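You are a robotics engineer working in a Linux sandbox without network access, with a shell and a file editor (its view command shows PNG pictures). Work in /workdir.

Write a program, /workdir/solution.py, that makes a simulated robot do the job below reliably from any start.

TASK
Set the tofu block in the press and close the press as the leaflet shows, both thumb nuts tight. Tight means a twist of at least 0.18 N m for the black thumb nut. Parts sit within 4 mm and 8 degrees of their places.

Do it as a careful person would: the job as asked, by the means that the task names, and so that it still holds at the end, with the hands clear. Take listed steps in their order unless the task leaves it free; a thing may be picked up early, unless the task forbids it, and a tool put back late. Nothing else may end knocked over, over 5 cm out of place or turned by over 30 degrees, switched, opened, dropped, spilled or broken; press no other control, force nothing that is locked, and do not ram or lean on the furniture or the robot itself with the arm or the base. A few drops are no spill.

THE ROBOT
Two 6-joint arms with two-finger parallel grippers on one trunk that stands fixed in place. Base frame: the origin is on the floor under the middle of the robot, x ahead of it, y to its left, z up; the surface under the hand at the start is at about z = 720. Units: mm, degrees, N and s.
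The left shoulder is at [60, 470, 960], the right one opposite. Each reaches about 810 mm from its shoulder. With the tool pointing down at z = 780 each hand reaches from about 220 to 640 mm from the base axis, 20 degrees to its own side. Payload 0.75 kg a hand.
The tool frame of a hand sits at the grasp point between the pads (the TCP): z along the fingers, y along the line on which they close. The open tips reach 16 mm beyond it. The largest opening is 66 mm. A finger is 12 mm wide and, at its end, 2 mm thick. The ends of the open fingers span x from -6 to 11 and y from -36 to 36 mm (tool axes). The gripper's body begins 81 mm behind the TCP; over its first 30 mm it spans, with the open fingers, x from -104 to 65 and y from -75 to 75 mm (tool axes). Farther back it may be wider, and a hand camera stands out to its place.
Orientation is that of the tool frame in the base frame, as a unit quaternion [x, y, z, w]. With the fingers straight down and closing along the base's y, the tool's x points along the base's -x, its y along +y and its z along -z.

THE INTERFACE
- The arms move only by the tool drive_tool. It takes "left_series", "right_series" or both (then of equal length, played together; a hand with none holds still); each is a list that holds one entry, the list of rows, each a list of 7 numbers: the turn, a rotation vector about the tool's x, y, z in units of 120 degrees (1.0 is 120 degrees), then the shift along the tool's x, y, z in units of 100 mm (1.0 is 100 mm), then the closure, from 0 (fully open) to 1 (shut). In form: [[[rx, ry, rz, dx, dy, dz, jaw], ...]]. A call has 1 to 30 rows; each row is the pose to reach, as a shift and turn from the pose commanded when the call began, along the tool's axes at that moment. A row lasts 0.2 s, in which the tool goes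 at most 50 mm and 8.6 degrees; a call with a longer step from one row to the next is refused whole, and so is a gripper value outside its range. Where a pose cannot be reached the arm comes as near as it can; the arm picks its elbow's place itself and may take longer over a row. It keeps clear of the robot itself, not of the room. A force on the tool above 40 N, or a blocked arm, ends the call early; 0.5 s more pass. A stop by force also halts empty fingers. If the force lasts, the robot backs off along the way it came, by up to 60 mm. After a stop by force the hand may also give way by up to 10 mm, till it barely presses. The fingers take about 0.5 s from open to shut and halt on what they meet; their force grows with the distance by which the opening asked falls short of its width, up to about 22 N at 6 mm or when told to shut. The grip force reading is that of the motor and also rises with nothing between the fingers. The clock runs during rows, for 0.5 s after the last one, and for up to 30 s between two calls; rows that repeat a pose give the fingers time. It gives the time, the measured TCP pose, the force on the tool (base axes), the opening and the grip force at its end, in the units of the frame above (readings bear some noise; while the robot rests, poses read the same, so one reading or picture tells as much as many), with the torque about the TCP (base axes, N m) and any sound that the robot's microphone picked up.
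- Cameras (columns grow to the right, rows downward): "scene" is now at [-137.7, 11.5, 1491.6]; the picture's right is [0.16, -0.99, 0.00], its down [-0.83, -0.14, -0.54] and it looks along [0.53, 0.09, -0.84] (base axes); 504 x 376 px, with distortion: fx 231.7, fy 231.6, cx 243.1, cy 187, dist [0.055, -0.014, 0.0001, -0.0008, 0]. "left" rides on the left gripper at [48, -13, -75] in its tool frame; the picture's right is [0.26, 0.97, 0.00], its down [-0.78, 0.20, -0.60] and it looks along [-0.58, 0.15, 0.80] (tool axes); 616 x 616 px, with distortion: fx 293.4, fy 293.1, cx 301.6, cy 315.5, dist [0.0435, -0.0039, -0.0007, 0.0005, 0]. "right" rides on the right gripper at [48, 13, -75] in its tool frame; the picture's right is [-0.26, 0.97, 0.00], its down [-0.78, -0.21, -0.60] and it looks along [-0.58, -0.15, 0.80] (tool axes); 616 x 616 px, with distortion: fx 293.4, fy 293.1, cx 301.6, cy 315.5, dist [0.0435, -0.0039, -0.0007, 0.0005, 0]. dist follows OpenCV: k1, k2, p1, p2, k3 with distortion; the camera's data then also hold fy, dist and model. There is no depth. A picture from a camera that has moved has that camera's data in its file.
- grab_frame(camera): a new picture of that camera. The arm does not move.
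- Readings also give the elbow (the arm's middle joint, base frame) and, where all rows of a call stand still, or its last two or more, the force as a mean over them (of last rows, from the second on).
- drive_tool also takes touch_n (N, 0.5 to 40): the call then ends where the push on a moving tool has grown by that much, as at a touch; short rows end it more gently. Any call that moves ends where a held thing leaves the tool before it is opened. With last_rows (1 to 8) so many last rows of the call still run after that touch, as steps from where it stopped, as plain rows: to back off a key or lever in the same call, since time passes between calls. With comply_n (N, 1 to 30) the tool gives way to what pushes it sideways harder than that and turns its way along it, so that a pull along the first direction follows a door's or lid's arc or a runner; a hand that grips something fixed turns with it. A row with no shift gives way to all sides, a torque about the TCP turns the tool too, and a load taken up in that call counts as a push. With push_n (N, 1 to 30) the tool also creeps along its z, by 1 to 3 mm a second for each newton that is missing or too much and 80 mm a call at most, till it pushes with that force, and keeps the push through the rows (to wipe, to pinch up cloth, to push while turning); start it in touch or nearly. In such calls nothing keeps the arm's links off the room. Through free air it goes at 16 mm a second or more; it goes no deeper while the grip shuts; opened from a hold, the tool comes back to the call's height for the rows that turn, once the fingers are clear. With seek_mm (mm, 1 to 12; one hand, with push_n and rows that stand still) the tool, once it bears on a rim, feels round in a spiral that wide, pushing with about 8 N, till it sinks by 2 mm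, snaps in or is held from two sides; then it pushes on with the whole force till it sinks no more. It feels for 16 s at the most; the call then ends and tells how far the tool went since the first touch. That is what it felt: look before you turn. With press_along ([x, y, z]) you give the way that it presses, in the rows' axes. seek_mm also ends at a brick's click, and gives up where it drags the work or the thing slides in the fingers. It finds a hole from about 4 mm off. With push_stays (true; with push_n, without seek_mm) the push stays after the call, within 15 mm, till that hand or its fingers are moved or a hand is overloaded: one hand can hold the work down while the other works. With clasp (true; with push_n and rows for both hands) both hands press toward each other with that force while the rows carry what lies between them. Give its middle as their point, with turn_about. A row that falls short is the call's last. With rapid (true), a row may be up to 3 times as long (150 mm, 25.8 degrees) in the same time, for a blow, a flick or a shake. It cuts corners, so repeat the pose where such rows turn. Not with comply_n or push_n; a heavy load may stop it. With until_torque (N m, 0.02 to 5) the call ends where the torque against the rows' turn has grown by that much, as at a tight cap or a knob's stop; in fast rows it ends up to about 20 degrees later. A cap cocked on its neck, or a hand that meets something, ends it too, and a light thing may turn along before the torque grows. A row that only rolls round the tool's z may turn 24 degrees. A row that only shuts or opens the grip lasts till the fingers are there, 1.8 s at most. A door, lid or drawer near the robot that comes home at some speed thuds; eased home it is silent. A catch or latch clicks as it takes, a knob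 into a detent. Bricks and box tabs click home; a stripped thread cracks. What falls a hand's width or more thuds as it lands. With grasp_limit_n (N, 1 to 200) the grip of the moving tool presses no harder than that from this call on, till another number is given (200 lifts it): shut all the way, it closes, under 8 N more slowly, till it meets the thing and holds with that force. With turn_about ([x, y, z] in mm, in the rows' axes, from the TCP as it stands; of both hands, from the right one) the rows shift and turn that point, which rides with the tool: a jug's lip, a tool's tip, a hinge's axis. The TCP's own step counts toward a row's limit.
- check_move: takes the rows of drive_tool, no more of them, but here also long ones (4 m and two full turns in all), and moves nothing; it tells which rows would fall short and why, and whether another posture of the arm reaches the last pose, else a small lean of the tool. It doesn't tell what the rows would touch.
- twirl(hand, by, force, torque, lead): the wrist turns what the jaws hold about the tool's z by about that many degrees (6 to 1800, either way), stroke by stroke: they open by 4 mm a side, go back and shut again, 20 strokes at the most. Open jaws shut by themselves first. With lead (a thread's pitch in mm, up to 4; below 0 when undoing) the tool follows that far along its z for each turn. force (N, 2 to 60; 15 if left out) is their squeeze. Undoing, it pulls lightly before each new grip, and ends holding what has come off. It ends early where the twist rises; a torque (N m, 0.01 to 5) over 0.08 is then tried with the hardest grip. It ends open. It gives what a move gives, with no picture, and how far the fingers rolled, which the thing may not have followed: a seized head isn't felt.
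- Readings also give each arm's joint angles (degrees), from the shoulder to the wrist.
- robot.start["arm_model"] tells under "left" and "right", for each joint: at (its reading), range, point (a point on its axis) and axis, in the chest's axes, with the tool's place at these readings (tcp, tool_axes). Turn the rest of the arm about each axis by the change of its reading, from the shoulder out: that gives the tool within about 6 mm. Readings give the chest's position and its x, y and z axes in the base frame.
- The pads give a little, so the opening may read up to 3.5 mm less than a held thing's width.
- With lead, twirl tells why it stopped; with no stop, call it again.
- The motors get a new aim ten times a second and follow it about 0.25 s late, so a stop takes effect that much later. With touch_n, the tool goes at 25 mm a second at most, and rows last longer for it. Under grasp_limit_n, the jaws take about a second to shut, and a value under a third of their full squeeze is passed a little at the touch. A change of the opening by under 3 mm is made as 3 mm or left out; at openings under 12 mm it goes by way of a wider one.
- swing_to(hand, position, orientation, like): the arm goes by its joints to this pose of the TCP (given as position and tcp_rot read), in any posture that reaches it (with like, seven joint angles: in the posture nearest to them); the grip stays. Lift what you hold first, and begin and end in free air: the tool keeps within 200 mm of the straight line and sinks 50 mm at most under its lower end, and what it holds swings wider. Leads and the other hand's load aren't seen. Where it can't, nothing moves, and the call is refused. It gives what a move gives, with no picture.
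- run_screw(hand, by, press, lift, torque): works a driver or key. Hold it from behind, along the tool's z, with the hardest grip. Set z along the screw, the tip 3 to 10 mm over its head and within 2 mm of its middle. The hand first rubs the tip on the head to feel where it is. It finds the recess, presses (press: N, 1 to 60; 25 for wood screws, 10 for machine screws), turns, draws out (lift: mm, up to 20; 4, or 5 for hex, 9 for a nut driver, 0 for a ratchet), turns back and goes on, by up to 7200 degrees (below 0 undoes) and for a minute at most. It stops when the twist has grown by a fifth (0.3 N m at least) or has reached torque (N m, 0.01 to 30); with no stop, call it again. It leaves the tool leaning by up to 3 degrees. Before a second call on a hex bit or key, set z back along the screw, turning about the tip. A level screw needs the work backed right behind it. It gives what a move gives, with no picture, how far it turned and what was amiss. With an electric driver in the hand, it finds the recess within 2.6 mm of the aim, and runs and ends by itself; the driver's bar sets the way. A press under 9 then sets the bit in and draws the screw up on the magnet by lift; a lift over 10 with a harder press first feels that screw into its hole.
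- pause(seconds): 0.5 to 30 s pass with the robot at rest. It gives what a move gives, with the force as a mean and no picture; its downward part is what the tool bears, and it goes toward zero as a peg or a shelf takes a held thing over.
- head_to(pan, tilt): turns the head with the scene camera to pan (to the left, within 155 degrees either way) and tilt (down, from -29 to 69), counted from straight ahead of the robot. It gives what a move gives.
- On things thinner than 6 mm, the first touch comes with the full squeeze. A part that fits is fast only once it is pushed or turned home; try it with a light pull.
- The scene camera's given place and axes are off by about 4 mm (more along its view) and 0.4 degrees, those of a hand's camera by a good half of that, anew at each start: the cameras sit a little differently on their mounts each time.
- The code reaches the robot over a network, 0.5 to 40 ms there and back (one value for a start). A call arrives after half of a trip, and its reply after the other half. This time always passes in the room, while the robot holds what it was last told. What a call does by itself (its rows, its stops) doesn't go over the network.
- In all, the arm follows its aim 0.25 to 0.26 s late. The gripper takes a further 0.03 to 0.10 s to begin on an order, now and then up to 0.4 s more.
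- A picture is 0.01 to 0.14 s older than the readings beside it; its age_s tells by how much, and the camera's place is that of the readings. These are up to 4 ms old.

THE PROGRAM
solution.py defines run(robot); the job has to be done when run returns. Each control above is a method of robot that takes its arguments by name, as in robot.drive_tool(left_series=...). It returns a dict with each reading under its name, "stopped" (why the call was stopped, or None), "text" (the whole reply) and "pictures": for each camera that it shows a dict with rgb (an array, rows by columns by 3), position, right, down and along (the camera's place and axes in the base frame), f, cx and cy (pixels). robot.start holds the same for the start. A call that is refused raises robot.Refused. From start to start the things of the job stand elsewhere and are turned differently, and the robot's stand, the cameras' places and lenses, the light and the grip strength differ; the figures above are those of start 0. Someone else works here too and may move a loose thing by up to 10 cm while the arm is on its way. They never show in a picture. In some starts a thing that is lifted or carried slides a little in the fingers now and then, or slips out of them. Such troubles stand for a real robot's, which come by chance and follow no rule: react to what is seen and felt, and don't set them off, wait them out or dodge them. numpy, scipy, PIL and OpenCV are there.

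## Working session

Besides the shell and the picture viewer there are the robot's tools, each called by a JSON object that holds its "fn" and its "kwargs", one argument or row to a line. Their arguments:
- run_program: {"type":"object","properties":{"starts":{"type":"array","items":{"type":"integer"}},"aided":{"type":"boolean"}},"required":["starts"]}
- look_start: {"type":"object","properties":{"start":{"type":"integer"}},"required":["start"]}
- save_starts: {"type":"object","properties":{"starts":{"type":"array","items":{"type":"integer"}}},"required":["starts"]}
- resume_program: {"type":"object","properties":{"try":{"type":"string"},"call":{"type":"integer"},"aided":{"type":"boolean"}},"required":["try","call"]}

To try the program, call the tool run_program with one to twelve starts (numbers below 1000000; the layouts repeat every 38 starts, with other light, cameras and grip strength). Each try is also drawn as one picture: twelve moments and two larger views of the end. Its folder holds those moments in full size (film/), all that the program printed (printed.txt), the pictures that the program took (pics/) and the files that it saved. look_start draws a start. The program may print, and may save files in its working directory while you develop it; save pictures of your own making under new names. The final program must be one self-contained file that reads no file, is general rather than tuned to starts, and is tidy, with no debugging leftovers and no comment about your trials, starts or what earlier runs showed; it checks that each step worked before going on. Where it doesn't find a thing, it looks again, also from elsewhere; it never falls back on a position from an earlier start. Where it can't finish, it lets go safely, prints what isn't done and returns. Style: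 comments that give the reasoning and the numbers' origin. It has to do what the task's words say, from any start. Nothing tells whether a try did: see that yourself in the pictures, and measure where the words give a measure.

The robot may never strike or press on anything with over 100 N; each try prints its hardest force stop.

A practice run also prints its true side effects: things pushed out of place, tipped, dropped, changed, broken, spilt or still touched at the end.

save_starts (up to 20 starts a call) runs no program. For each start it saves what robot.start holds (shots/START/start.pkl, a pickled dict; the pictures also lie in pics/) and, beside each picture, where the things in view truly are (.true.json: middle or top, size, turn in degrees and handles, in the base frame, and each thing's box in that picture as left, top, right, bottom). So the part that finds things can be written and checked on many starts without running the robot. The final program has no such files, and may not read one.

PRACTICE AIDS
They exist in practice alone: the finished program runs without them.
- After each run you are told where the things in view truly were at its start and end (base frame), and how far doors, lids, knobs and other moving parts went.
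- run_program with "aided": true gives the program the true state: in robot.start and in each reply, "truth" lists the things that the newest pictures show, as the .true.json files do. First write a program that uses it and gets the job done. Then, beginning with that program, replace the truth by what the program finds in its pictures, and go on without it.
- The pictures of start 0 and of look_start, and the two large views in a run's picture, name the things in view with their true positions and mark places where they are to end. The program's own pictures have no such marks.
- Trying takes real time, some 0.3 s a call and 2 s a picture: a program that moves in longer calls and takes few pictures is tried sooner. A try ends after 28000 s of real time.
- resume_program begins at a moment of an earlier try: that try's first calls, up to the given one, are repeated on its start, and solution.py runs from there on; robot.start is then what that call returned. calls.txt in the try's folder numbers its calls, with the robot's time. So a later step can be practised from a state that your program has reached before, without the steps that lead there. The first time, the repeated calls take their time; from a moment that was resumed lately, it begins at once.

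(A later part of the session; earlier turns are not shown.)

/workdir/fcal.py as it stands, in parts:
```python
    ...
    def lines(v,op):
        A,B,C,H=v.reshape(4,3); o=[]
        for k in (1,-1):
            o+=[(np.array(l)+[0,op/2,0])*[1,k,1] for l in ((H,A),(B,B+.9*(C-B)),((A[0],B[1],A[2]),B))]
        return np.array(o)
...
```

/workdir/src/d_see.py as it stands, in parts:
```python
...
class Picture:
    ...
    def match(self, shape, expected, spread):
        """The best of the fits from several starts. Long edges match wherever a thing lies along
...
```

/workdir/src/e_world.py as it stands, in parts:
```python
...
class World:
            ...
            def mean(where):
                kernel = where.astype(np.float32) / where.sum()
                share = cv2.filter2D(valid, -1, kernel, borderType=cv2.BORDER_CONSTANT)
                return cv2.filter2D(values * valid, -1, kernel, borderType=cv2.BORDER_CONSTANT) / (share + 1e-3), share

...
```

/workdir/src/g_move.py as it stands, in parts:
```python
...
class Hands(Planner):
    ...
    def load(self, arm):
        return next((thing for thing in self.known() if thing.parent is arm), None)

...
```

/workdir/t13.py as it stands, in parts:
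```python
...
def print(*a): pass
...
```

```bash
cd /workdir && for s in 50 62; do echo "--- $s"; sed -n '/== screw/,$p' runs/037_start$s/out.txt | grep -v "^  pic\|sink\|off \[" | awk '/twist/{printf "%s ",$3; next}{print}' | cut -c1-260; done; tail -n 32 runs/037_start50/trace.txt | cut -c1-170
```

```text
--- 50
== screw -1 97.7 False right
   nut [-75.7  -0.1 104.2   0.1  -0.4 161.9] [439.7  31.5  89.5]
   nut [ -75.6   -0.1  103.1    0.2    0.7 -138.7] [439.9  31.   89.4]
   nut [-75.8  -0.  102.    0.6   0.4 -78.3] [439.9  29.5  89.5]
   nut [-75.8  -0.  101.    0.8   0.  -19.3] [440.7  28.   90.1]
   nut [-75.8  -0.1  99.9   0.7  -0.3  40.5] [440.8  28.2  90.1]
   nut [-75.8  -0.   98.8   0.5  -0.7 100.4] [440.5  27.5  90. ]
   nut [-75.8  -0.1  97.9   0.1  -1.2 161. ] [440.4  27.6  90.1]
-- call 369 t 642.7
== screw 1 98.4 True left
   nut [  75.8   -0.2  104.2   -0.1   -0.3 -108.7] [439.9  27.9  90.2]
   nut [ 75.8  -0.1 102.8  -0.1  -0.1 -49.5] [440.3  27.6  90.2]
   nut [ 75.8  -0.1 101.9   0.   -0.1  11. ] [440.8  27.7  89.8]
   nut [ 75.9  -0.1 100.9  -0.1   0.   71.5] [440.9  27.6  89.7]
   nut [ 75.8  -0.1  99.8  -0.2   0.1 131.1] [441.1  27.6  89.6]
   nut [  75.9   -0.1   98.7    0.1   -0.2 -167.8] [442.   27.3  89.2]
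0.06 0.04 0.06 0.07 0.04 0.02 0.04 0.03 0.03 0.04 0.02 0.03 0.07 0.04 0.05 0.07 0.04 0.06 0.05    nut [  75.9   -0.    97.6    0.     0.1 -103.9] [442.2  26.9  89.1]
0.04 0.02 0.0 0.02 0.06 0.02 -0.01 0.05 0.03 0.02 0.04 0.04 0.05 0.04 0.06 0.06 0.04 0.06 0.06 0.08 0.05 0.0 0.06 0.05 0.07 0.05    nut [ 75.9  -0.   96.6   0.   -0.1 -46.6] [442.6  26.5  89. ]
0.09 0.01 0.03 0.02 0.08 0.02 0.04 0.07 0.06 0.06 0.03 0.06 0.04 0.07 0.61    nut [ 76.   -0.1  96.1   0.3   0.1 145.8] [442.7  25.9  88.1]
-- call 500 t 859.1
== screw -1 inf True right
   nut [-75.7   0.1  98.3   0.5  -0.7 161. ] [442.6  26.7  88. ]
0.63    nut [-75.8   0.   97.9   0.8  -0.7 160.1] [441.6  27.7  87.1]
-- call 514 t 884.5
The press is closed and both nuts are tight.
--- 62
== screw -1 97.7 False right
   nut [-75.8   0.1 104.   -0.1  -0.1 158.5] [441.7  40.8  89.3]
   nut [ -75.9    0.   102.8    0.2    0.2 -141.9] [442.   40.8  89.5]
   nut [-75.9   0.1 101.6   0.2   0.1 -82.5] [442.6  38.9  90.1]
   nut [-75.8   0.1 100.6   0.2   0.  -23.2] [442.2  39.   89.8]
   nut [-75.8   0.1  99.5   0.1  -0.   37.1] [442.   38.7  89.8]
   nut [-76.   -0.   98.6   0.1  -0.1  96.7] [442.4  37.   90.2]
   nut [ -75.9    0.    98.    -0.2    0.1 -159.9] [441.9  36.4  89.9]
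-- call 448 t 762.0
== screw 1 98.3 True left
   nut [ 75.9  -0.  104.2   0.    0.  128.3] [441.6  36.6  89.9]
   nut [  75.5    0.1  103.2    0.2   -0.1 -172.5] [442.  37.  90.]
   nut [  75.7    0.2  102.     0.1   -0.1 -111.8] [442.6  36.7  89.5]
   nut [ 75.8   0.2 101.   -0.   -0.2 -51.7] [442.9  36.7  89.2]
   nut [ 75.5   0.2 100.   -0.1  -0.3   8.2] [443.   37.1  89.4]
   nut [75.8  0.2 98.8 -0.2 -0.1 69. ] [443.7  36.6  88.8]
0.06 0.03 0.04 0.06 0.05 0.07 0.01 0.03 0.06 0.01 0.02 0.0 0.02    nut [ 75.9   0.2  97.5  -0.    0.  137. ] [444.1  36.3  88.6]
0.05 0.05 0.06 0.04 0.08 0.05 0.07 0.06 0.05 0.05 0.04 0.01 0.06 0.08 0.05 0.06 -0.0 0.04 0.04 0.02 0.06 0.03 0.04 0.03 0.05 0.05    nut [  75.6    0.3   96.8   -0.1    0.1 -165.7] [444.3  36.   88.7]
0.12 0.14 0.08 0.03 0.07 0.66    nut [ 76.3   0.1  96.4   0.5   0.  141.5] [444.5  35.2  87.3]
-- call 566 t 961.9
== screw -1 inf True right
   nut [ -75.9    0.1   98.5   -0.5   -0.1 -159.5] [444.7  36.2  87.4]
0.2 0.19 0.17 0.22 0.18 0.15 0.11 0.26    nut [-75.9   0.   97.9   0.5   0.3 150.7] [444.1  36.8  86.6]
0.34    nut [-75.9  -0.   97.8   0.5   0.2 147.7] [444.3  36.6  86.6]
-- call 596 t 1009.7
The press is closed and both nuts are tight.
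482 830.3 real 5.1 left rows 6 [444.0, 111.8, 847.0] F [-4.6, 4.6, 10.1] M [-0.19, 0.13, 0.01] open 30.4 grip 30.1 pics 0
483 832.1 real 5.1 left rows 6 [444.0, 111.8, 847.0] F [-3.6, 2.0, 8.7] M [-0.13, 0.14, 0.03] open 30.4 grip 29.9 pics 0
484 833.8 real 6.0 left rows 6 [444.0, 111.8, 846.9] F [-2.7, 2.7, 10.1] M [-0.12, 0.14, 0.03] open 30.4 grip 29.9 pics 0
485 835.6 real 5.1 left rows 6 [444.0, 111.8, 846.9] F [-3.6, 5.0, 8.4] M [-0.16, 0.06, 0.08] open 30.4 grip 30.7 pics 0
486 837.3 real 4.7 left rows 6 [444.0, 111.8, 846.8] F [-4.2, 4.1, 10.3] M [0.03, -0.04, 0.02] open 30.4 grip 30.0 pics 0
487 839.1 real 4.6 left rows 6 [444.0, 111.8, 846.8] F [-5.1, 3.8, 9.5] M [-0.24, 0.13, 0.04] open 30.4 grip 30.3 pics 0
488 840.8 real 4.5 left rows 6 [444.1, 111.8, 846.8] F [-5.0, 5.5, 9.1] M [-0.38, -0.07, 0.07] open 30.4 grip 29.9 pics 0
489 842.6 real 5.2 left rows 6 [444.1, 111.9, 846.6] F [-1.4, 1.1, 14.8] M [-0.06, 0.35, 0.07] open 30.4 grip 30.1 pics 0
490 844.3 real 5.2 left rows 6 [444.1, 111.9, 846.6] F [-3.3, 3.9, 9.4] M [-0.27, 0.17, 0.07] open 30.4 grip 30.3 pics 0
491 846.1 real 5.0 left rows 6 [444.2, 111.9, 846.6] F [-5.3, 5.0, 9.2] M [-0.36, -0.01, 0.03] open 30.4 grip 29.7 pics 0
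492 847.8 real 4.5 left rows 6 [444.2, 111.9, 846.5] F [-4.1, 5.7, 8.2] M [-0.33, 0.1, 0.06] open 30.4 grip 29.7 pics 0
493 849.6 real 5.0 left rows 6 [444.3, 111.9, 846.5] F [-4.6, 5.4, 8.3] M [-0.26, 0.13, 0.05] open 30.4 grip 29.7 pics 0
494 851.3 real 5.4 left rows 6 [444.3, 111.8, 846.2] F [-1.8, 2.2, 10.7] M [-0.19, 0.37, 0.08] open 30.4 grip 29.8 pics 0
495 853.0 real 5.2 left rows 6 [444.4, 111.6, 846.2] F [-3.4, 3.1, 5.5] M [-0.05, 0.0, 0.61] open 30.4 grip 30.0 pics 0
496 854.0 real 3.1 left rows 2 [444.5, 111.6, 846.1] F [-0.6, 0.1, -0.5] M [-0.09, -0.02, 0.51] open 30.4 grip 30.0 pics 0
497 855.1 real 2.4 left rows 2 [444.8, 111.9, 846.4] F [-0.9, 0.8, -0.6] M [-0.09, -0.05, 0.02] open 51.6 grip 0.1 pics 0
498 856.1 real 1.1 left rows 2 [444.4, 111.8, 846.6] F [-1.5, 1.3, -1.3] M [-0.01, -0.03, -0.03] open 51.6 grip 0.1 pics 0
500 859.1 real 3.0 left rows 5 [444.4, 112.2, 906.7] F [-0.4, -0.1, -1.8] M [-0.07, -0.08, 0.0] open 51.6 grip 0.1 pics 0
501 862.0 real 2.8 left rows 12 [292.9, 433.6, 998.5] F [3.1, -1.0, 0.3] M [-0.03, -0.11, 0.01] open 51.6 grip 0.1 pics 0
502 865.6 real 3.7 right rows 15 [434.9, -48.5, 894.6] F [-5.7, -5.2, -0.3] M [0.05, -0.05, -0.04] open 51.6 grip 0.0 pics 0
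503 866.5 real 1.0 right rows 2 [434.9, -48.3, 894.6] F [-4.3, -5.2, -0.1] M [0.03, -0.03, 0.0] open 51.6 grip 0.0 pics 0
505 869.8 real 2.8 right rows 7 [436.2, -45.5, 894.5] F [0.6, 1.9, 1.6] M [-0.04, 0.03, 0.02] open 51.6 grip 0.1 pics 0
506 873.1 real 3.2 right rows 14 [438.5, -46.5, 855.2] F [0.8, 1.3, 1.4] M [-0.07, 0.02, 0.0] open 51.6 grip 0.0 pics 0
507 874.8 real 3.9 right rows 2 [437.1, -46.2, 852.3] F [0.7, 0.4, 3.1] M [-0.43, 0.04, 0.06] open 30.4 grip 30.0 pics 0
508 875.9 real 3.6 right rows 3 [437.3, -45.9, 852.1] F [1.2, 1.7, 14.1] M [-0.2, 0.2, 0.0] open 30.4 grip 30.1 pics 0
509 877.3 real 4.8 right rows 4 [437.0, -45.8, 852.2] F [-4.2, -4.8, 6.0] M [0.17, -0.06, 0.62] open 30.4 grip 30.4 pics 0
510 878.2 real 3.1 right rows 2 [435.7, -45.1, 852.5] F [-4.4, -3.0, -4.6] M [0.03, -0.12, 0.32] open 30.4 grip 29.5 pics 0
511 879.4 real 1.8 right rows 2 [436.2, -45.3, 852.8] F [-2.2, -2.0, -0.7] M [0.04, 0.0, 0.0] open 51.4 grip 0.2 pics 0
512 881.3 real 2.0 right rows 7 [437.5, -44.8, 854.0] F [3.5, 3.5, 0.3] M [-0.1, 0.05, 0.02] open 51.4 grip 0.1 pics 0
514 884.5 real 3.2 right rows 6 [437.9, -44.8, 916.6] F [0.9, 1.3, -1.0] M [0.06, -0.05, -0.01] open 51.4 grip 0.1 pics 0
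515 885.6 real 1.2 left rows 3 [293.6, 434.8, 998.7] F [-2.3, 0.3, 0.0] M [0.07, 0.1, -0.02] open 51.6 grip 0.2 pics 0
516 889.2 real 3.6 right rows 15 [300.4, -421.1, 1001.5] F [3.1, 1.2, 0.1] M [0.04, -0.09, -0.04] open 51.4 grip 0.1 pics 0
```

```bash
cd /workdir && export OMP_NUM_THREADS=1 && cat > t59.py <<'E'
import pickle,sys,glob
for run in sys.argv[1:]:
    log=pickle.load(open(glob.glob(f'runs/{run}*/log.pkl')[0],'rb')); print(run,len(log))
    for i in range(len(log)-8,len(log)):
        print(' ',i,[(u['name'].split()[-1][:4],u['foot_top_z'],u['tilt']) for u in log[i]['truth'] if any(k in u['name'] for k in('tofu b','plate','bar','collar','thumb'))])
print(log[-1]['truth'][6])
E
python3 t59.py 037_start50 037_start62 037_start61; ls runs/037_start50; grep -l "twist" runs/0[23]*/out.txt | while read f; do awk -v f=$f '/twist/{if($3>0.45&&p<0.2)print f,p,$3; p=$3}' $f; done
```

```text
037_start50 134
  126 [('bloc', [741.0, 777.0], 0), ('plat', [777.0, 805.0], 0), ('bar', [805.0, 817.0], 0), ('coll', [817.0, 827.0], 0), ('coll', [817.0, 827.0], 0), ('nut', [827.0, 850.0], 0), ('nut', [831.0, 854.0], 0)]
  127 [('bloc', [741.0, 777.0], 0), ('plat', [777.0, 805.0], 0), ('bar', [805.0, 817.0], 0), ('coll', [817.0, 827.0], 0), ('coll', [817.0, 827.0], 0), ('nut', [827.0, 850.0], 0), ('nut', [830.0, 853.0], 0)]
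  128 [('bloc', [741.0, 777.0], 0), ('plat', [777.0, 805.0], 0), ('bar', [805.0, 817.0], 0), ('coll', [817.0, 827.0], 0), ('coll', [817.0, 827.0], 0), ('nut', [827.0, 850.0], 0), ('nut', [829.0, 852.0], 0)]
  129 [('bloc', [741.0, 777.0], 0), ('plat', [777.0, 805.0], 0), ('bar', [805.0, 817.0], 0), ('coll', [817.0, 827.0], 0), ('coll', [817.0, 827.0], 0), ('nut', [827.0, 850.0], 0), ('nut', [827.0, 850.0], 0)]
  130 [('bloc', [741.0, 777.0], 0), ('plat', [777.0, 805.0], 0), ('bar', [804.0, 818.0], 0), ('coll', [816.0, 826.0], 0), ('coll', [817.0, 828.0], 0), ('nut', [827.0, 850.0], 0), ('nut', [826.0, 849.0], 0)]
  131 [('bloc', [741.0, 777.0], 0), ('plat', [777.0, 805.0], 0), ('bar', [804.0, 818.0], 1), ('coll', [816.0, 826.0], 1), ('coll', [818.0, 828.0], 0), ('nut', [827.0, 851.0], 0), ('nut', [826.0, 849.0], 0)]
  132 [('bloc', [741.0, 777.0], 0), ('plat', [777.0, 805.0], 0), ('bar', [804.0, 818.0], 1), ('coll', [816.0, 826.0], 1), ('coll', [818.0, 828.0], 0), ('nut', [827.0, 851.0], 0), ('nut', [826.0, 849.0], 0)]
  133 [('bloc', [741.0, 777.0], 0), ('plat', [777.0, 805.0], 0), ('bar', [804.0, 818.0], 1), ('coll', [816.0, 826.0], 1), ('coll', [818.0, 828.0], 0), ('nut', [827.0, 851.0], 0), ('nut', [826.0, 849.0], 0)]
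037_start62 163
  155 [('bloc', [741.0, 777.0], 0), ('plat', [777.0, 805.0], 0), ('bar', [805.0, 817.0], 0), ('coll', [817.0, 827.0], 0), ('coll', [817.0, 827.0], 0), ('nut', [828.0, 851.0], 0), ('nut', [830.0, 853.0], 0)]
  156 [('bloc', [741.0, 777.0], 0), ('plat', [777.0, 805.0], 0), ('bar', [805.0, 817.0], 0), ('coll', [817.0, 827.0], 0), ('coll', [817.0, 827.0], 0), ('nut', [828.0, 851.0], 0), ('nut', [829.0, 852.0], 0)]
  157 [('bloc', [741.0, 777.0], 0), ('plat', [777.0, 805.0], 0), ('bar', [805.0, 817.0], 0), ('coll', [817.0, 827.0], 0), ('coll', [817.0, 827.0], 0), ('nut', [828.0, 851.0], 0), ('nut', [827.0, 850.0], 0)]
  158 [('bloc', [741.0, 777.0], 0), ('plat', [777.0, 805.0], 0), ('bar', [804.0, 818.0], 0), ('coll', [816.0, 827.0], 0), ('coll', [818.0, 828.0], 0), ('nut', [828.0, 851.0], 0), ('nut', [826.0, 849.0], 0)]
  159 [('bloc', [741.0, 777.0], 0), ('plat', [777.0, 805.0], 0), ('bar', [804.0, 818.0], 0), ('coll', [816.0, 826.0], 0), ('coll', [818.0, 828.0], 0), ('nut', [828.0, 851.0], 0), ('nut', [826.0, 849.0], 0)]
  160 [('bloc', [741.0, 777.0], 0), ('plat', [777.0, 805.0], 0), ('bar', [804.0, 818.0], 0), ('coll', [816.0, 826.0], 0), ('coll', [818.0, 828.0], 0), ('nut', [828.0, 851.0], 0), ('nut', [826.0, 849.0], 0)]
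  161 [('bloc', [741.0, 777.0], 0), ('plat', [777.0, 805.0], 0), ('bar', [804.0, 818.0], 0), ('coll', [816.0, 827.0], 0), ('coll', [817.0, 828.0], 0), ('nut', [827.0, 851.0], 0), ('nut', [826.0, 849.0], 0)]
  162 [('bloc', [741.0, 777.0], 0), ('plat', [777.0, 805.0], 0), ('bar', [804.0, 818.0], 0), ('coll', [816.0, 827.0], 0), ('coll', [817.0, 828.0], 0), ('nut', [827.0, 851.0], 0), ('nut', [826.0, 849.0], 0)]
037_start61 145
  137 [('bloc', [741.0, 777.0], 0), ('plat', [777.0, 805.0], 0), ('bar', [805.0, 817.0], 0), ('coll', [817.0, 827.0], 0), ('coll', [817.0, 827.0], 0), ('nut', [828.0, 851.0], 0), ('nut', [830.0, 853.0], 0)]
  138 [('bloc', [741.0, 777.0], 0), ('plat', [777.0, 805.0], 0), ('bar', [805.0, 817.0], 0), ('coll', [817.0, 827.0], 0), ('coll', [817.0, 827.0], 0), ('nut', [828.0, 851.0], 0), ('nut', [829.0, 852.0], 0)]
  139 [('bloc', [741.0, 777.0], 0), ('plat', [777.0, 805.0], 0), ('bar', [805.0, 817.0], 0), ('coll', [817.0, 827.0], 0), ('coll', [817.0, 827.0], 0), ('nut', [828.0, 851.0], 0), ('nut', [827.0, 850.0], 0)]
  140 [('bloc', [741.0, 777.0], 0), ('plat', [777.0, 805.0], 0), ('bar', [804.0, 818.0], 0), ('coll', [816.0, 827.0], 0), ('coll', [817.0, 828.0], 0), ('nut', [828.0, 851.0], 0), ('nut', [826.0, 849.0], 0)]
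  141 [('bloc', [741.0, 777.0], 0), ('plat', [777.0, 805.0], 0), ('bar', [804.0, 818.0], 0), ('coll', [816.0, 827.0], 0), ('coll', [817.0, 828.0], 0), ('nut', [828.0, 851.0], 0), ('nut', [826.0, 849.0], 0)]
  142 [('bloc', [741.0, 777.0], 0), ('plat', [777.0, 805.0], 0), ('bar', [804.0, 818.0], 0), ('coll', [816.0, 827.0], 0), ('coll', [817.0, 828.0], 0), ('nut', [828.0, 851.0], 0), ('nut', [826.0, 849.0], 0)]
  143 [('bloc', [741.0, 777.0], 0), ('plat', [777.0, 805.0], 0), ('bar', [804.0, 817.0], 0), ('coll', [816.0, 827.0], 0), ('coll', [817.0, 827.0], 0), ('nut', [827.0, 850.0], 0), ('nut', [826.0, 850.0], 0)]
  144 [('bloc', [741.0, 777.0], 0), ('plat', [777.0, 805.0], 0), ('bar', [804.0, 817.0], 0), ('coll', [816.0, 827.0], 0), ('coll', [817.0, 827.0], 0), ('nut', [827.0, 850.0], 0), ('nut', [826.0, 850.0], 0)]
{'name': 'black thumb nut', 'centre': [442.0, -48.0, 839.0], 'size': [36.0, 31.0, 23.0], 'yaw': -89.0, 'tilt': 0, 'foot_top_z': [827.0, 850.0]}
calls.txt
ck.pkl
film
film.png
log.pkl
out.txt
pics
printed.txt
solution.py
tr.pkl
trace.txt
runs/024_start0/out.txt  0.65
runs/026_start3/out.txt 0.06 0.6
runs/028_start13/out.txt 0.02 0.48
runs/028_start26/out.txt -0.01 0.48
runs/028_start7/out.txt 0.03 0.49
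runs/031_start37/out.txt 0.11 0.48
runs/037_start50/out.txt 0.07 0.61
runs/037_start62/out.txt 0.07 0.66
```

```bash
cd /workdir && for s in 024_start0 026_start3 028_start13 028_start26 028_start7 031_start37; do echo "--- $s"; grep "== screw\|twist\|   nut \|STOPPED" runs/$s/out.txt | awk '/twist/{printf "%s(%s) ",$3,$2; next}/   nut /{sub(/.*nut \[ */,""); printf "<z %s yaw %s> ",$3,$6; next}{print ""; print substr($0,1,110)}' | cut -c1-900; echo; done
```

```text
--- 024_start0

   [93] drive_tool STOPPED: stopped in row 6 (left hand): the held thing left the tool; the commanded pose is 
<z 104. yaw 159.9]> <z 103.9 yaw -109.9]> 
== screw 1 98.3 left
<z 104. yaw -109.9]> <z 102.8 yaw -49.3]> <z 101.7 yaw 10.8]> <z 100.8 yaw 70.8]> <z 99.7 yaw 131.3]> <z 98.9 yaw -169.> <z 98.1 yaw 13.7]> 
== screw -1 99.8 right
<z 104.3 yaw 160.2]> <z 103.3 yaw -138.7]> <z 102. yaw -79.1]> <z 101. yaw -19.1]> <z 100. yaw 41.1]> 
== screw -1 None right
<z 100.1 yaw 41.2]> 0.65(0.04) 0.77(0.04) 0.63(0.07) 0.62(0.05) 0.75(0.02) 0.86(0.04) 0.93(0.03) 0.87(0.04) 0.53(0.04) 0.72(0.04) 0.72(0.02) 0.62(0.03) 0.8(0.01) 0.82(0.03) 0.83(0.03) 0.23(0.04) <z 99.1 yaw 112.8]> 0.58(0.04) 0.37(0.05) 0.58(0.02) 0.9(0.03) 0.65(0.01) 0.78(0.01) 0.55(0.02) 0.68(0.01) 0.48(0.06) 0.68(0.03) 0.6(0.05) 0.59(0.05) 0.78(0.03) 0.39(0.04) 0.62(0.03) 0.62(0.09) 0.29(0.04) <z 97.7 yaw 167.7]> 0.85(0.06) 0.71(0.04) 1.01(0.05) 0.71(0.03) 1.02(0.06) 0.49(0.06) 0.81(0.03) 0.82(0.01) 0.93(0.07) 0.47(0.02) 0.59(0.02) 0.64(0.02) 0.72(0.02) 0.91(0.03) 0.71(0.07) 0.41(0.02) 0.62(0.01) <z 96.6 yaw -137.5]> 0.74(0.08) 1.32(0.3) 0.96(0.16) 1.82(0.37) <z 96.4 yaw 169.2]> 
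== screw 1 None left
<z 98.6 yaw 14.3]> 1.0(0.12) 1.18(0.07) 1.31(0.13) 0.71(0.16) 1.21(0.23) 0.89(0.21) 1.41(0.25) 1.28(0.25) 1.13(0.23) <z 97.9 yaw -103.5]> 1.1(0.13) 1.81(0.32) <z 97.7 yaw -136.2]> 
== screw 1 None left
<z 97.7 yaw -136.1]> 1.06(0.14) 1.13(0.06) 1.15(0.16) 0.61(0.03) 1.6(0.24) 1.09(0.11) 2.37(0.49) <z 97.4 yaw 116.2]> 

--- 026_start3
<z 103.8 yaw 156.4]> <z 104. yaw -171.9]> 
== screw -1 98.5 inf right
<z 104. yaw 156.5]> <z 103.3 yaw -142.9]> <z 101.9 yaw -82.2]> <z 100.9 yaw -22.> <z 99.6 yaw 37.2]> <z 98.8 yaw 97.8]> <z 98.2 yaw 10.3]> 
== screw 1 98.5 inf left
<z 104.2 yaw -172.3]> <z 103.2 yaw -109.8]> <z 101.8 yaw -50.1]> <z 100.8 yaw 8.9]> <z 99.7 yaw 68.9]> <z 98.6 yaw 128.5]> 
== screw 1 0 0.13 left
<z 98.8 yaw 128.6]> 0.06(4) 0.05(30) 0.06(30) 0.07(30) 0.01(30) 0.09(30) 0.02(8) 0.04(30) 0.01(30) 0.05(30) 0.03(30) <z 97.3 yaw -152.2]> 0.05(4) 0.04(30) 0.06(30) 0.02(30) -0.01(30) -0.01(30) 0.02(30) 0.02(30) 0.05(30) <z 96.5 yaw -34.1]> 0.02(4) 0.05(30) -0.01(30) 0.01(30) 0.02(30) 0.05(30) 0.04(30) 0.07(30) 0.03(30) <z 95.8 yaw 82.7]> 0.4(4) <z 95.9 yaw 82.1]> 
== screw -1 0 0.27 right
<z 98.4 yaw 8.5]> 0.03(4) 0.04(30) 0.04(30) 0.0(30) 0.03(30) 0.03(30) 0.02(30) 0.05(30) 0.06(30) 
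== screw -1 0 0.27 right
<z 97.3 yaw 126.2]> 0.6(4) <z 97.5 yaw 125.7]> 

--- 028_start13
<z 104. yaw 71.5]> <z 104.1 yaw 59.1]> 
== screw -1 98.5 inf left
<z 104.2 yaw 58.9]> <z 102.9 yaw 118.3]> <z 101.9 yaw 178.9]> <z 100.9 yaw -121.1]> <z 99.8 yaw -61.2]> <z 98.7 yaw -1.7]> 
== screw 1 98.5 inf left
<z 104.2 yaw 71.6]> <z 102.8 yaw 131.4]> <z 101.7 yaw -169.1]> <z 100.7 yaw -109.2]> <z 99.5 yaw -48.7]> <z 98.4 yaw 35.8]> 
== screw 1 0 0.13 left
<z 98.6 yaw 35.8]> 0.07(4) 0.07(24) 0.07(24) 0.04(24) 0.07(24) 0.1(24) 0.07(7) 0.04(24) 0.04(24) 0.06(24) 0.04(24) 0.04(24) <z 97.5 yaw 145.2]> 0.04(4) 0.03(24) 0.04(24) 0.02(24) 0.04(24) 0.02(24) 0.02(24) 0.02(24) 0.01(24) -0.0(24) 0.06(24) 0.06(24) 0.04(24) <z 96.5 yaw -146.3]> 0.03(4) 0.01(24) 0.0(24) 0.07(24) 0.05(24) 0.01(24) 0.02(24) 0.04(24) 0.06(24) 0.03(24) 0.02(24) <z 95.9 yaw -29.9]> 0.48(4) <z 95.9 yaw -30.6]> 
== screw -1 0 0.3 left
<z 99.2 yaw -2.3]> 0.14(4) 0.23(20) 0.21(11) 0.22(13) 0.36(12) <z 98.8 yaw -59.9]> 

--- 028_start26

   [78] drive_tool STOPPED: stopped in row 5 (left hand): the held thing left the tool; the commanded pose is 
<z 104.2 yaw -167.8]> <z 104.3 yaw -178.7]> 
== screw 1 98.5 inf left
<z 104.2 yaw -167.6]> <z 103.3 yaw -107.1]> <z 102.2 yaw -46.6]> <z 101.1 yaw 12.9]> <z 99.9 yaw 73.5]> <z 98.9 yaw 133.2]> <z 98.5 yaw 17.7]> 
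== screw -1 98.5 inf left
<z 104.4 yaw -178.5]> <z 103.1 yaw -118.5]> <z 102.1 yaw -59.3]> <z 101.3 yaw 1.2]> <z 100.4 yaw 60.6]> <z 99.2 yaw 121.1]> <z 98.6 yaw -68.6]> 
== screw -1 0 0.13 left
<z 98.5 yaw -68.6]> 0.02(4) 0.03(24) 0.04(24) 0.04(24) 0.05(24) 0.01(24) 0.02(24) 0.01(24) 0.06(24) 0.04(24) 0.04(24) 0.01(24) <z 97.3 yaw 23.2]> 0.03(4) -0.0(24) 0.02(24) -0.0(24) 0.06(24) 0.04(24) 0.05(24) 0.08(24) 0.04(24) 0.03(24) -0.01(24) <z 96.3 yaw 139.2]> 0.48(4) <z 96.5 yaw 137.9]> 
== screw 1 0 0.3 left
<z 98.9 yaw 18.2]> 0.2(4) 0.17(14) 0.28(17) 0.29(6) 0.34(5) <z 98.4 yaw -25.9]> 

--- 028_start7

   [135] drive_tool STOPPED: stopped in row 5 (right hand): the held thing left the tool; the commanded pose i
<z 103.5 yaw 156.7]> <z 103.9 yaw -111.3]> 
== screw -1 98.5 inf right
<z 103.6 yaw 156.9]> <z 102.2 yaw -141.6]> <z 101.2 yaw -81.6]> <z 100.1 yaw -21.2]> <z 99.1 yaw 38.3]> <z 98.7 yaw -125.> 
== screw 1 98.5 inf left
<z 104.1 yaw -111.4]> <z 102.8 yaw -51.5]> <z 101.8 yaw 8.6]> <z 100.8 yaw 68.7]> <z 99.6 yaw 128.5]> <z 98.6 yaw -171.1]> 
== screw 1 0 0.13 left
<z 98.7 yaw -171.1]> 0.08(4) 0.05(24) 0.07(24) 0.06(24) 0.06(24) 0.05(24) 0.08(24) 0.05(24) 0.02(24) 0.01(24) 0.01(24) -0.02(24) 0.04(24) <z 97.5 yaw -103.4]> 0.0(4) 0.06(24) 0.02(24) 0.05(24) 0.09(24) 0.04(8) 0.06(24) 0.03(24) 0.04(24) 0.06(24) 0.07(24) 0.07(24) 0.04(24) 0.04(24) <z 96.6 yaw -42.9]> 0.04(4) 0.06(24) 0.03(24) 0.05(24) 0.01(24) 0.01(24) 0.04(24) 0.02(24) 0.04(24) 0.04(24) 0.04(24) 0.05(24) 0.03(24) <z 95.8 yaw 26.> 0.49(4) <z 95.8 yaw 25.6]> 
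== screw -1 0 0.3 right
<z 98.9 yaw -124.9]> 0.46(4) <z 98.9 yaw -126.5]> 

--- 031_start37
<z 104.2 yaw -169.6]> <z 103.6 yaw -18.> 
== screw -1 97.7 False right
<z 103.6 yaw -17.7]> <z 102.6 yaw 41.5]> <z 101.4 yaw 101.6]> <z 100.5 yaw 161.6]> <z 99.4 yaw -139.3]> <z 98.3 yaw -78.7]> <z 97.7 yaw 98.8]> 
== screw 1 98.6 True left
<z 104.5 yaw -169.6]> <z 103.2 yaw -110.4]> <z 102.1 yaw -50.2]> <z 101. yaw 9.2]> <z 99.9 yaw 69.8]> <z 98.9 yaw 129.9]> 0.07(4) 0.04(12) 0.07(12) 0.04(12) 0.05(12) 0.09(12) 0.09(12) 0.04(12) 0.08(12) 0.04(12) 0.04(12) 0.04(12) 0.06(12) 0.08(12) 0.01(12) 0.06(12) 0.06(12) 0.03(12) <z 97.8 yaw -160.4]> 0.03(4) 0.03(12) 0.05(12) 0.04(12) 0.02(12) 0.04(12) 0.1(12) 0.07(12) 0.07(12) 0.06(12) 0.07(12) 0.08(12) 0.07(12) 0.09(12) 0.07(12) 0.07(12) -0.03(12) 0.02(12) 0.07(12) 0.06(12) 0.04(12) 0.07(12) 0.02(12) 0.05(12) 0.05(12) 0.04(12) <z 96.9 yaw -104.4]> 0.02(4) 0.04(12) 0.06(12) 0.06(12) 0.25(12) 0.11(6) 0.48(12) <z 96.7 yaw -171.3]> 
== screw -1 inf True right
<z 98.1 yaw 99.1]> 0.07(4) 0.14(12) 0.08(6) 0.11(12) 0.01(12) 0.14(12) 0.19(6) 0.19(6) 0.14(6) 0.18(6) 0.21(6) 0.26(6) 0.25(6) <z 98. yaw 0.6]> 0.28(4) 0.29(6) 0.29(6) <z 97.7 yaw -13.9]> 
== screw 1 inf True left
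<z 97.2 yaw -169.5]> 0.68(4) <z 97. yaw -167.5]> 
== screw -1 inf True right
<z 97.8 yaw -13.6]> 0.25(4) 0.3(6) 0.32(6) 0.33(6) 0.42(6) <z 97.6 yaw -39.4]> 
```

```bash
cd /workdir && export OMP_NUM_THREADS=1 && cat > t60.py <<'E'
import pickle,sys,glob,re,numpy as np
np.set_printoptions(precision=2,suppress=True,linewidth=200)
def wrap(d,p=360): return (d+p/2)%p-p/2
for f in sorted(glob.glob('runs/03[78]*/out.txt')):
    log=pickle.load(open(f.replace('out.txt','log.pkl'),'rb')); lines=open(f).read().split('\n')
    k0=next(i for i,l in enumerate(lines) if l.startswith('== screw'))
    ev=[]; tw=[]; post=None; rec={}; 
    turned={}; last={}; est={}; obs={}
    for l in lines[k0:]:
        if l.startswith('== screw'): post=int(l.split()[2])
        if l.startswith('   twist'): tw.append((int(l.split()[1]),float(l.split()[2])))
        m=re.match(r'  pic(\d+)',l)
        if m: pic=int(m.group(1))
        m=re.match(r'   nut \[([^\]]*)\]',l)
        if m:
            z=float(m.group(1).split()[2]); T=log[pic]['truth']; nuts=sorted([u for u in T if 'thumb' in u['name']],key=lambda u:u['centre'][1])
            B=float(l.split('[')[2].split()[1]); yawB=float(l.split('[')[2].split()[2].strip(']'))
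            y=B+post*76*np.sin(np.radians(yawB)); u=min(nuts,key=lambda u:abs(u['centre'][1]-y))
            bar=[b for b in T if 'bar' in b['name']]; yaw=u['yaw']
            if post in last:
                guess=(est[post]-z)/1.25*360; d=-(yaw-last[post]); d=guess+wrap(d-guess) if not tw else (sum(a for a,_ in tw) if guess<(sum(a for a,_ in tw)/360*1.25+0.25)/1.25*360 and len(tw)>20 else d%360 if d%360<345 else d%360-360)
                d=d+wrap(-(yaw-last[post])-d)
                turned[post]+=d
            else: turned[post]=0
            last[post]=yaw; est[post]=z; dz=turned[post]/360*1.25
            obs.setdefault(post,[]).extend([u['foot_top_z'][0]+dz,u['foot_top_z'][1]-23+dz,u['centre'][2]-11.5+dz])
            ev.append((post,dict(turned),tw)); tw=[]
    h0={p:(max(o)-.5,min(o)+.5) for p,o in obs.items()}; mid={p:np.mean(v) for p,v in h0.items()}
    s=f[5:-8]+' ±%s '%np.array([(b-a)/2 for a,b in h0.values()])
    for p,t,tw in ev:
        if not tw or max(x for _,x in tw)<0.13 or len(t)<2: continue
        h={q:mid[q]-t[q]/360*1.25-827 for q in t}
        k=next(i for i,(_,x) in enumerate(tw) if x>=0.12); back=sum(a for a,_ in tw[k+1:])/360*1.25
        s+='\n     post %2d onset %.2f end %.2f other %.2f  mean %.2f  %s'%(p,h[p]+back,h[p],h[-p],(h[p]+back+h[-p])/2,[x for _,x in tw[max(k-1,0):]])
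    print(s[:700])
E
python3 t60.py
```

```text
037_start40 ±[0.   0.11] 
     post  1 onset -0.56 end -0.66 other 0.78  mean 0.11  [0.09, 0.18, 0.16, 0.25, 0.25, 0.33, 0.43]
     post -1 onset 0.65 end 0.50 other -0.66  mean -0.01  [0.03, 0.14, 0.21, 0.2, 0.16, 0.22, 0.21, 0.22, 0.2]
     post -1 onset 0.49 end 0.37 other -0.66  mean -0.08  [0.2, 0.22, 0.23, 0.25, 0.29, 0.3, 0.33]
     post -1 onset 0.36 end 0.36 other -0.66  mean -0.15  [0.32]
037_start47 ±[0.07 0.02] 
     post  1 onset -0.61 end -0.72 other 0.80  mean 0.09  [0.13, 0.16, 0.13, 0.23, 0.31, 0.41]
     post -1 onset 0.74 end 0.43 other -0.72  mean 0.01  [0.11, 0.12, 0.1, 0.09, 0.09, 0.12, 0.19, 0.14, 0.21, 0.23, 0.19, 0.24]
     post -1 onset 0.42 end 0.34 other -0.72  mean -0.15  [0.23, 0.24, 0.25, 0.26, 0.33]
037_start50 ±[-0.01 -0.07] 
     post  1 onset -1.07 end -1.07 other 0.51  mean -0.28  [0.07, 0.61]
     post -1 onset 0.49 end 0.49 other -1.07  mean -0.29  [0.63]
037_start54 ±[0.02 0.02] 
     post  1 onset -0.63 end -0.74 other 0.79  mean 0.08  [0.11, 0.13, 0.19, 0.2, 0.25, 0.27, 0.35]
     post -1 onset 0.70 end 0.36 other -0.74  mean -0.02  [0.07, 0.16, 0.07, 0.17, 0.14, 0.14, 0.12, 0.17, 0.16, 0.16, 0.15, 0.17, 0.25, 0.23, 0.25, 0.27]
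     post -1 onset 0.36 end 0.32 other -0.74  mean -0.19  [0.29, 0.27, 0.32]
037_start56 ±[0.04 0.  ] 
     post  1 onset -0.42 end -0.50 other 0.18  mean -0.12  [0.03, 0.14, 0.17, 0.22, 0.25, 0.34]
     post -1 onset 0.17 end -0.04 other -0.50  mean -0.17  [0.13, 0.11, 0.17, 0.16, 0.18, 0.2, 0.19, 0.23, 0.25, 0.26]
     post -1 onset -0.05 end -0.13 other -0.50  mean -0.27  [0.25, 0.25, 0.28, 0.32, 0.3]
037_start59 ±[-0.52  0.01] 
     post  1 onset -0.56 end -0.56 other 0.16  mean -0.20  [0.08, 0.13]
     post  1 onset -0.61 end -0.67 other 0.16  mean -0.22  [0.1, 0.23, 0.24, 0.3, 0.34]
     post -1 onset 1.37 end 1.02 other -0.67  mean 0.35  [0.07, 0.13, 0.04, 0.13, 0.14, 0.12, 0.14, 0.12, 0.13, 0.18, 0.23, 0.15, 0.21, 0.22, 0.25, 0.3]
     post -1 onset 1.01 end 0.95 other -0.67  mean 0.17  [0.28, 0.26, 0.28, 0.31]
037_start61 ±[0.13 0.01] 
     post  1 onset -0.52 end -0.55 other 0.65  mean 0.06  [0.05, 0.14, 0.1]
     post  1 onset -0.55 end -0.64 other 0.65  mean 0.05  [0.13, 0.23, 0.25, 0.31, 0.36]
     post -1 onset 0.56 end 0.37 other -0.64  mean -0.04  [0.05, 0.12, 0.18, 0.13, 0.12, 0.22, 0.23, 0.15, 0.23]
     post -1 onset 0.36 end 0.26 other -0.64  mean -0.14  [0.2, 0.24, 0.26, 0.28, 0.28, 0.3]
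037_start62 ±[-0.01  0.01] 
     post  1 onset -0.56 end -0.75 other 0.69  mean 0.06  [0.12, 0.14, 0.08, 0.03, 0.07, 0.66]
     post -1 onset 0.67 end 0.51 other -0.75  mean -0.04  [0.2, 0.19, 0.17, 0.22, 0.18, 0.15, 0.11, 0.26]
     post -1 onset 0.49 end 0.49 other -0.75  mean -0.13  [0.34]
038_start63 ±[-0.52  0.02] 
     post  1 onset -0.61 end -0.72 other 0.19  mean -0.21  [0.1, 0.12, 0.22, 0.3, 0.33, 0.36]
     post -1 onset 0.14 end -0.13 other -0.72  mean -0.29  [0.09, 0.13, 0.12, 0.11, 0.22, 0.17, 0.14, 0.17, 0.16, 0.15, 0.2, 0.24, 0.25]
     post -1 onset -0.14 end -0.26 other -0.72  mean -0.43  [0.25, 0.26, 0.28, 0.3, 0.31, 0.36, 0.34]
     post -1 onset -0.27 end -0.39 other -0.72  mean -0.49  [0.36, 0.35, 0.4, 0.44, 0.4, 0.49, 0.55]
     post -1 onset -0.40 end -0.52 other -0.72  mean -0.56  [0.51, 0.54, 0.52, 0.6, 0.64, 0.65, 0.72]
     post -1 onset -0.52 end -0.65 other -0.72  mean -0.62  [0.58, 0.69, 0.73, 0.77, 0.72, 0.79, 0.88]
     post -1 onset -0.63 end -0.6
038_start65 ±[-0.    0.02] 
     post  1 onset -0.52 end -0.60 other 0.50  mean -0.01  [0.11, 0.15, 0.12, 0.24, 0.33]
     post  1 onset -0.60 end -0.65 other 0.50  mean -0.05  [0.27, 0.33, 0.39]
     post -1 onset 0.40 end 0.24 other -0.65  mean -0.12  [0.11, 0.14, 0.14, 0.17, 0.18, 0.21, 0.17, 0.21, 0.23, 0.25]
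     post -1 onset 0.23 end 0.16 other -0.65  mean -0.21  [0.26, 0.28, 0.3, 0.33]
038_start66 ±[-0.98  0.  ] 
     post  1 onset -0.47 end -0.57 other 0.52  mean 0.03  [0.04, 0.14, 0.08, 0.15, 0.21, 0.19]
     post  1 onset -0.58 end -0.62 other 0.52  mean -0.03  [0.24, 0.31, 0.37]
     post -1 onset 0.39 end 0.27 other -0.62  mean -0.11  [0.08, 0.18, 0.14, 0.15, 0.19, 0.2, 0.2, 0.21]
     post -1 onset 0.26 end 0.14 other -0.62  mean -0.18  [0.26, 0.24, 0.24, 0.24, 0.29, 0.31, 0.34]
038_start67 ±[-0.6   0.01] 
     post  1 onset -0.52 end -0.56 other -0.14  mean -0.33  [0.07, 0.14, 0.15, 0.19]
     post  1 onset -0.56 end -0.64 other -0.14  mean -0.35  [0.21, 0.23, 0.27, 0.33, 0.41]
     post -1 onset 1.05 end 0.80 other -0.64  mean 0.20  [0.1, 0.15, 0.1, 0.15, 0.11, 0.18, 0.16, 0.17, 0.23, 0.29, 0.22, 0.3]
     post -1 onset 0.79 end 0.77 other -0.64  mean 0.07  [0.27, 0.31]
038_start68 ±[0.11 0.03] 
     post  1 onset -0.58 end -0.66 other 0.65  mean 0.04  [0.08, 0.18, 0.27, 0.25, 0.3, 0.39]
     post -1 onset 0.64 end 0.39 other -0.66  mean -0.01  [0.14, 0.14, 0.12, 0.11, 0.09, 0.18, 0.21, 0.26, 0.24, 0.28]
     post -1 onset 0.38 end 0.33 other -0.66  mean -0.14  [0.26, 0.29, 0.28]
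038_start69 ±[ 0.02 -0.04] 
     post -1 onset -0.43 end -0.53 other 0.44  mean 0.01  [0.04, 0.14, 0.09, 0.21, 0.29, 0.32]
     post -1 onset -0.54 end -0.54 other 0.44  mean -0.05  [0.34]
     post  1 onset 0.34 end 0.14 other -0.54  mean -0.10  [0.09, 0.12, 0.15, 0.16, 0.18, 0.1, 0.21, 0.19, 0.18, 0.25]
     post  1 onset 0.13 end 0.02 other -0.54  mean -0.21  [0.23, 0.22, 0.26, 0.31, 0.33, 0.35]
038_start70 ±[-0.    0.02] 
     post  1 onset -0.54 end -0.60 other 0.50  mean -0.02  [0.06, 0.15, 0.17, 0.19, 0.28]
     post  1 onset -0.60 end -0.64 other 0.50  mean -0.05  [0.27, 0.32, 0.39]
     post -1 onset 0.41 end 0.18 other -0.64  mean -0.12  [0.11, 0.13, 0.15, 0.12, 0.15, 0.14, 0.21, 0.23, 0.21, 0.25, 0.25, 0.23]
     post -1 onset 0.17 end 0.11 other -0.64  mean -0.24  [0.25, 0.28, 0.33, 0.37]
038_start72 ±[0.05 0.01] 
     post  1 onset -0.60 end -0.71 other 0.78  mean 0.09  [0.1, 0.14, 0.17, 0.15, 0.24, 0.29, 0.38]
     post -1 onset 0.64 end 0.45 other -0.71  mean -0.03  [0.09, 0.13, 0.16, 0.18, 0.17, 0.17, 0.2, 0.17, 0.19, 0.23, 0.22]
     post -1 onset 0.44 end 0.38 other -0.71  mean -0.13  [0.28, 0.27, 0.3, 0.32]
038_start73 ±[0.1  0.01] 
     post  1 onset -0.57 end -0.57 other 0.68  mean 0.06  [0.07, 0.15]
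     post  1 onset -0.57 end -0.66 other 0.68  mean 0.05  [0.17, 0.24, 0.23, 0.31, 0.38]
     post -1 onset 0.59 end 0.40 other -0.66  mean -0.03  [-0.02, 0.14, 0.15, 0.13, 0.15, 0.2, 0.19, 0.23, 0.19, 0.23, 0.2]
     post -1 onset 0.39 end 0.31 other -0.66  mean -0.13  [0.22, 0.28, 0.29, 0.27, 0.29]
038_start74 ±[0.02 0.02] 
     post  1 onset -0.54 end -0.60 other 0.48  mean -0.03  [0.08, 0.18, 0.25, 0.26, 0.34]
     post -1 onset 0.39 end 0.16 other -0.60  mean -0.11  [0.09, 0.13, 0.13, 0.16, 0.14, 0.15, 0.24, 0.19, 0.2, 0.19, 0.22, 0.27]
     post -1 onset 0.15 end 0.11 other -0.60  mean -0.23  [0.28, 0.27, 0.27]
038_start75 ±[0.   0.02] 
     post  1 onset -0.62 end -0.72 other 0.89  mean 0.13  [0.08, 0.13, 0.15, 0.24, 0.24, 0.28, 0.38]
     post -1 onset 0.75 end 0.50 other -0.72  mean 0.01  [0.03, 0.12, 0.15, 0.16, 0.16, 0.14, 0.19, 0.19, 0.16, 0.2, 0.21, 0.2, 0.23]
     post -1 onset 0.49 end 0.39 other -0.72  mean -0.12  [0.2, 0.27, 0.23, 0.27, 0.32, 0.33]
```

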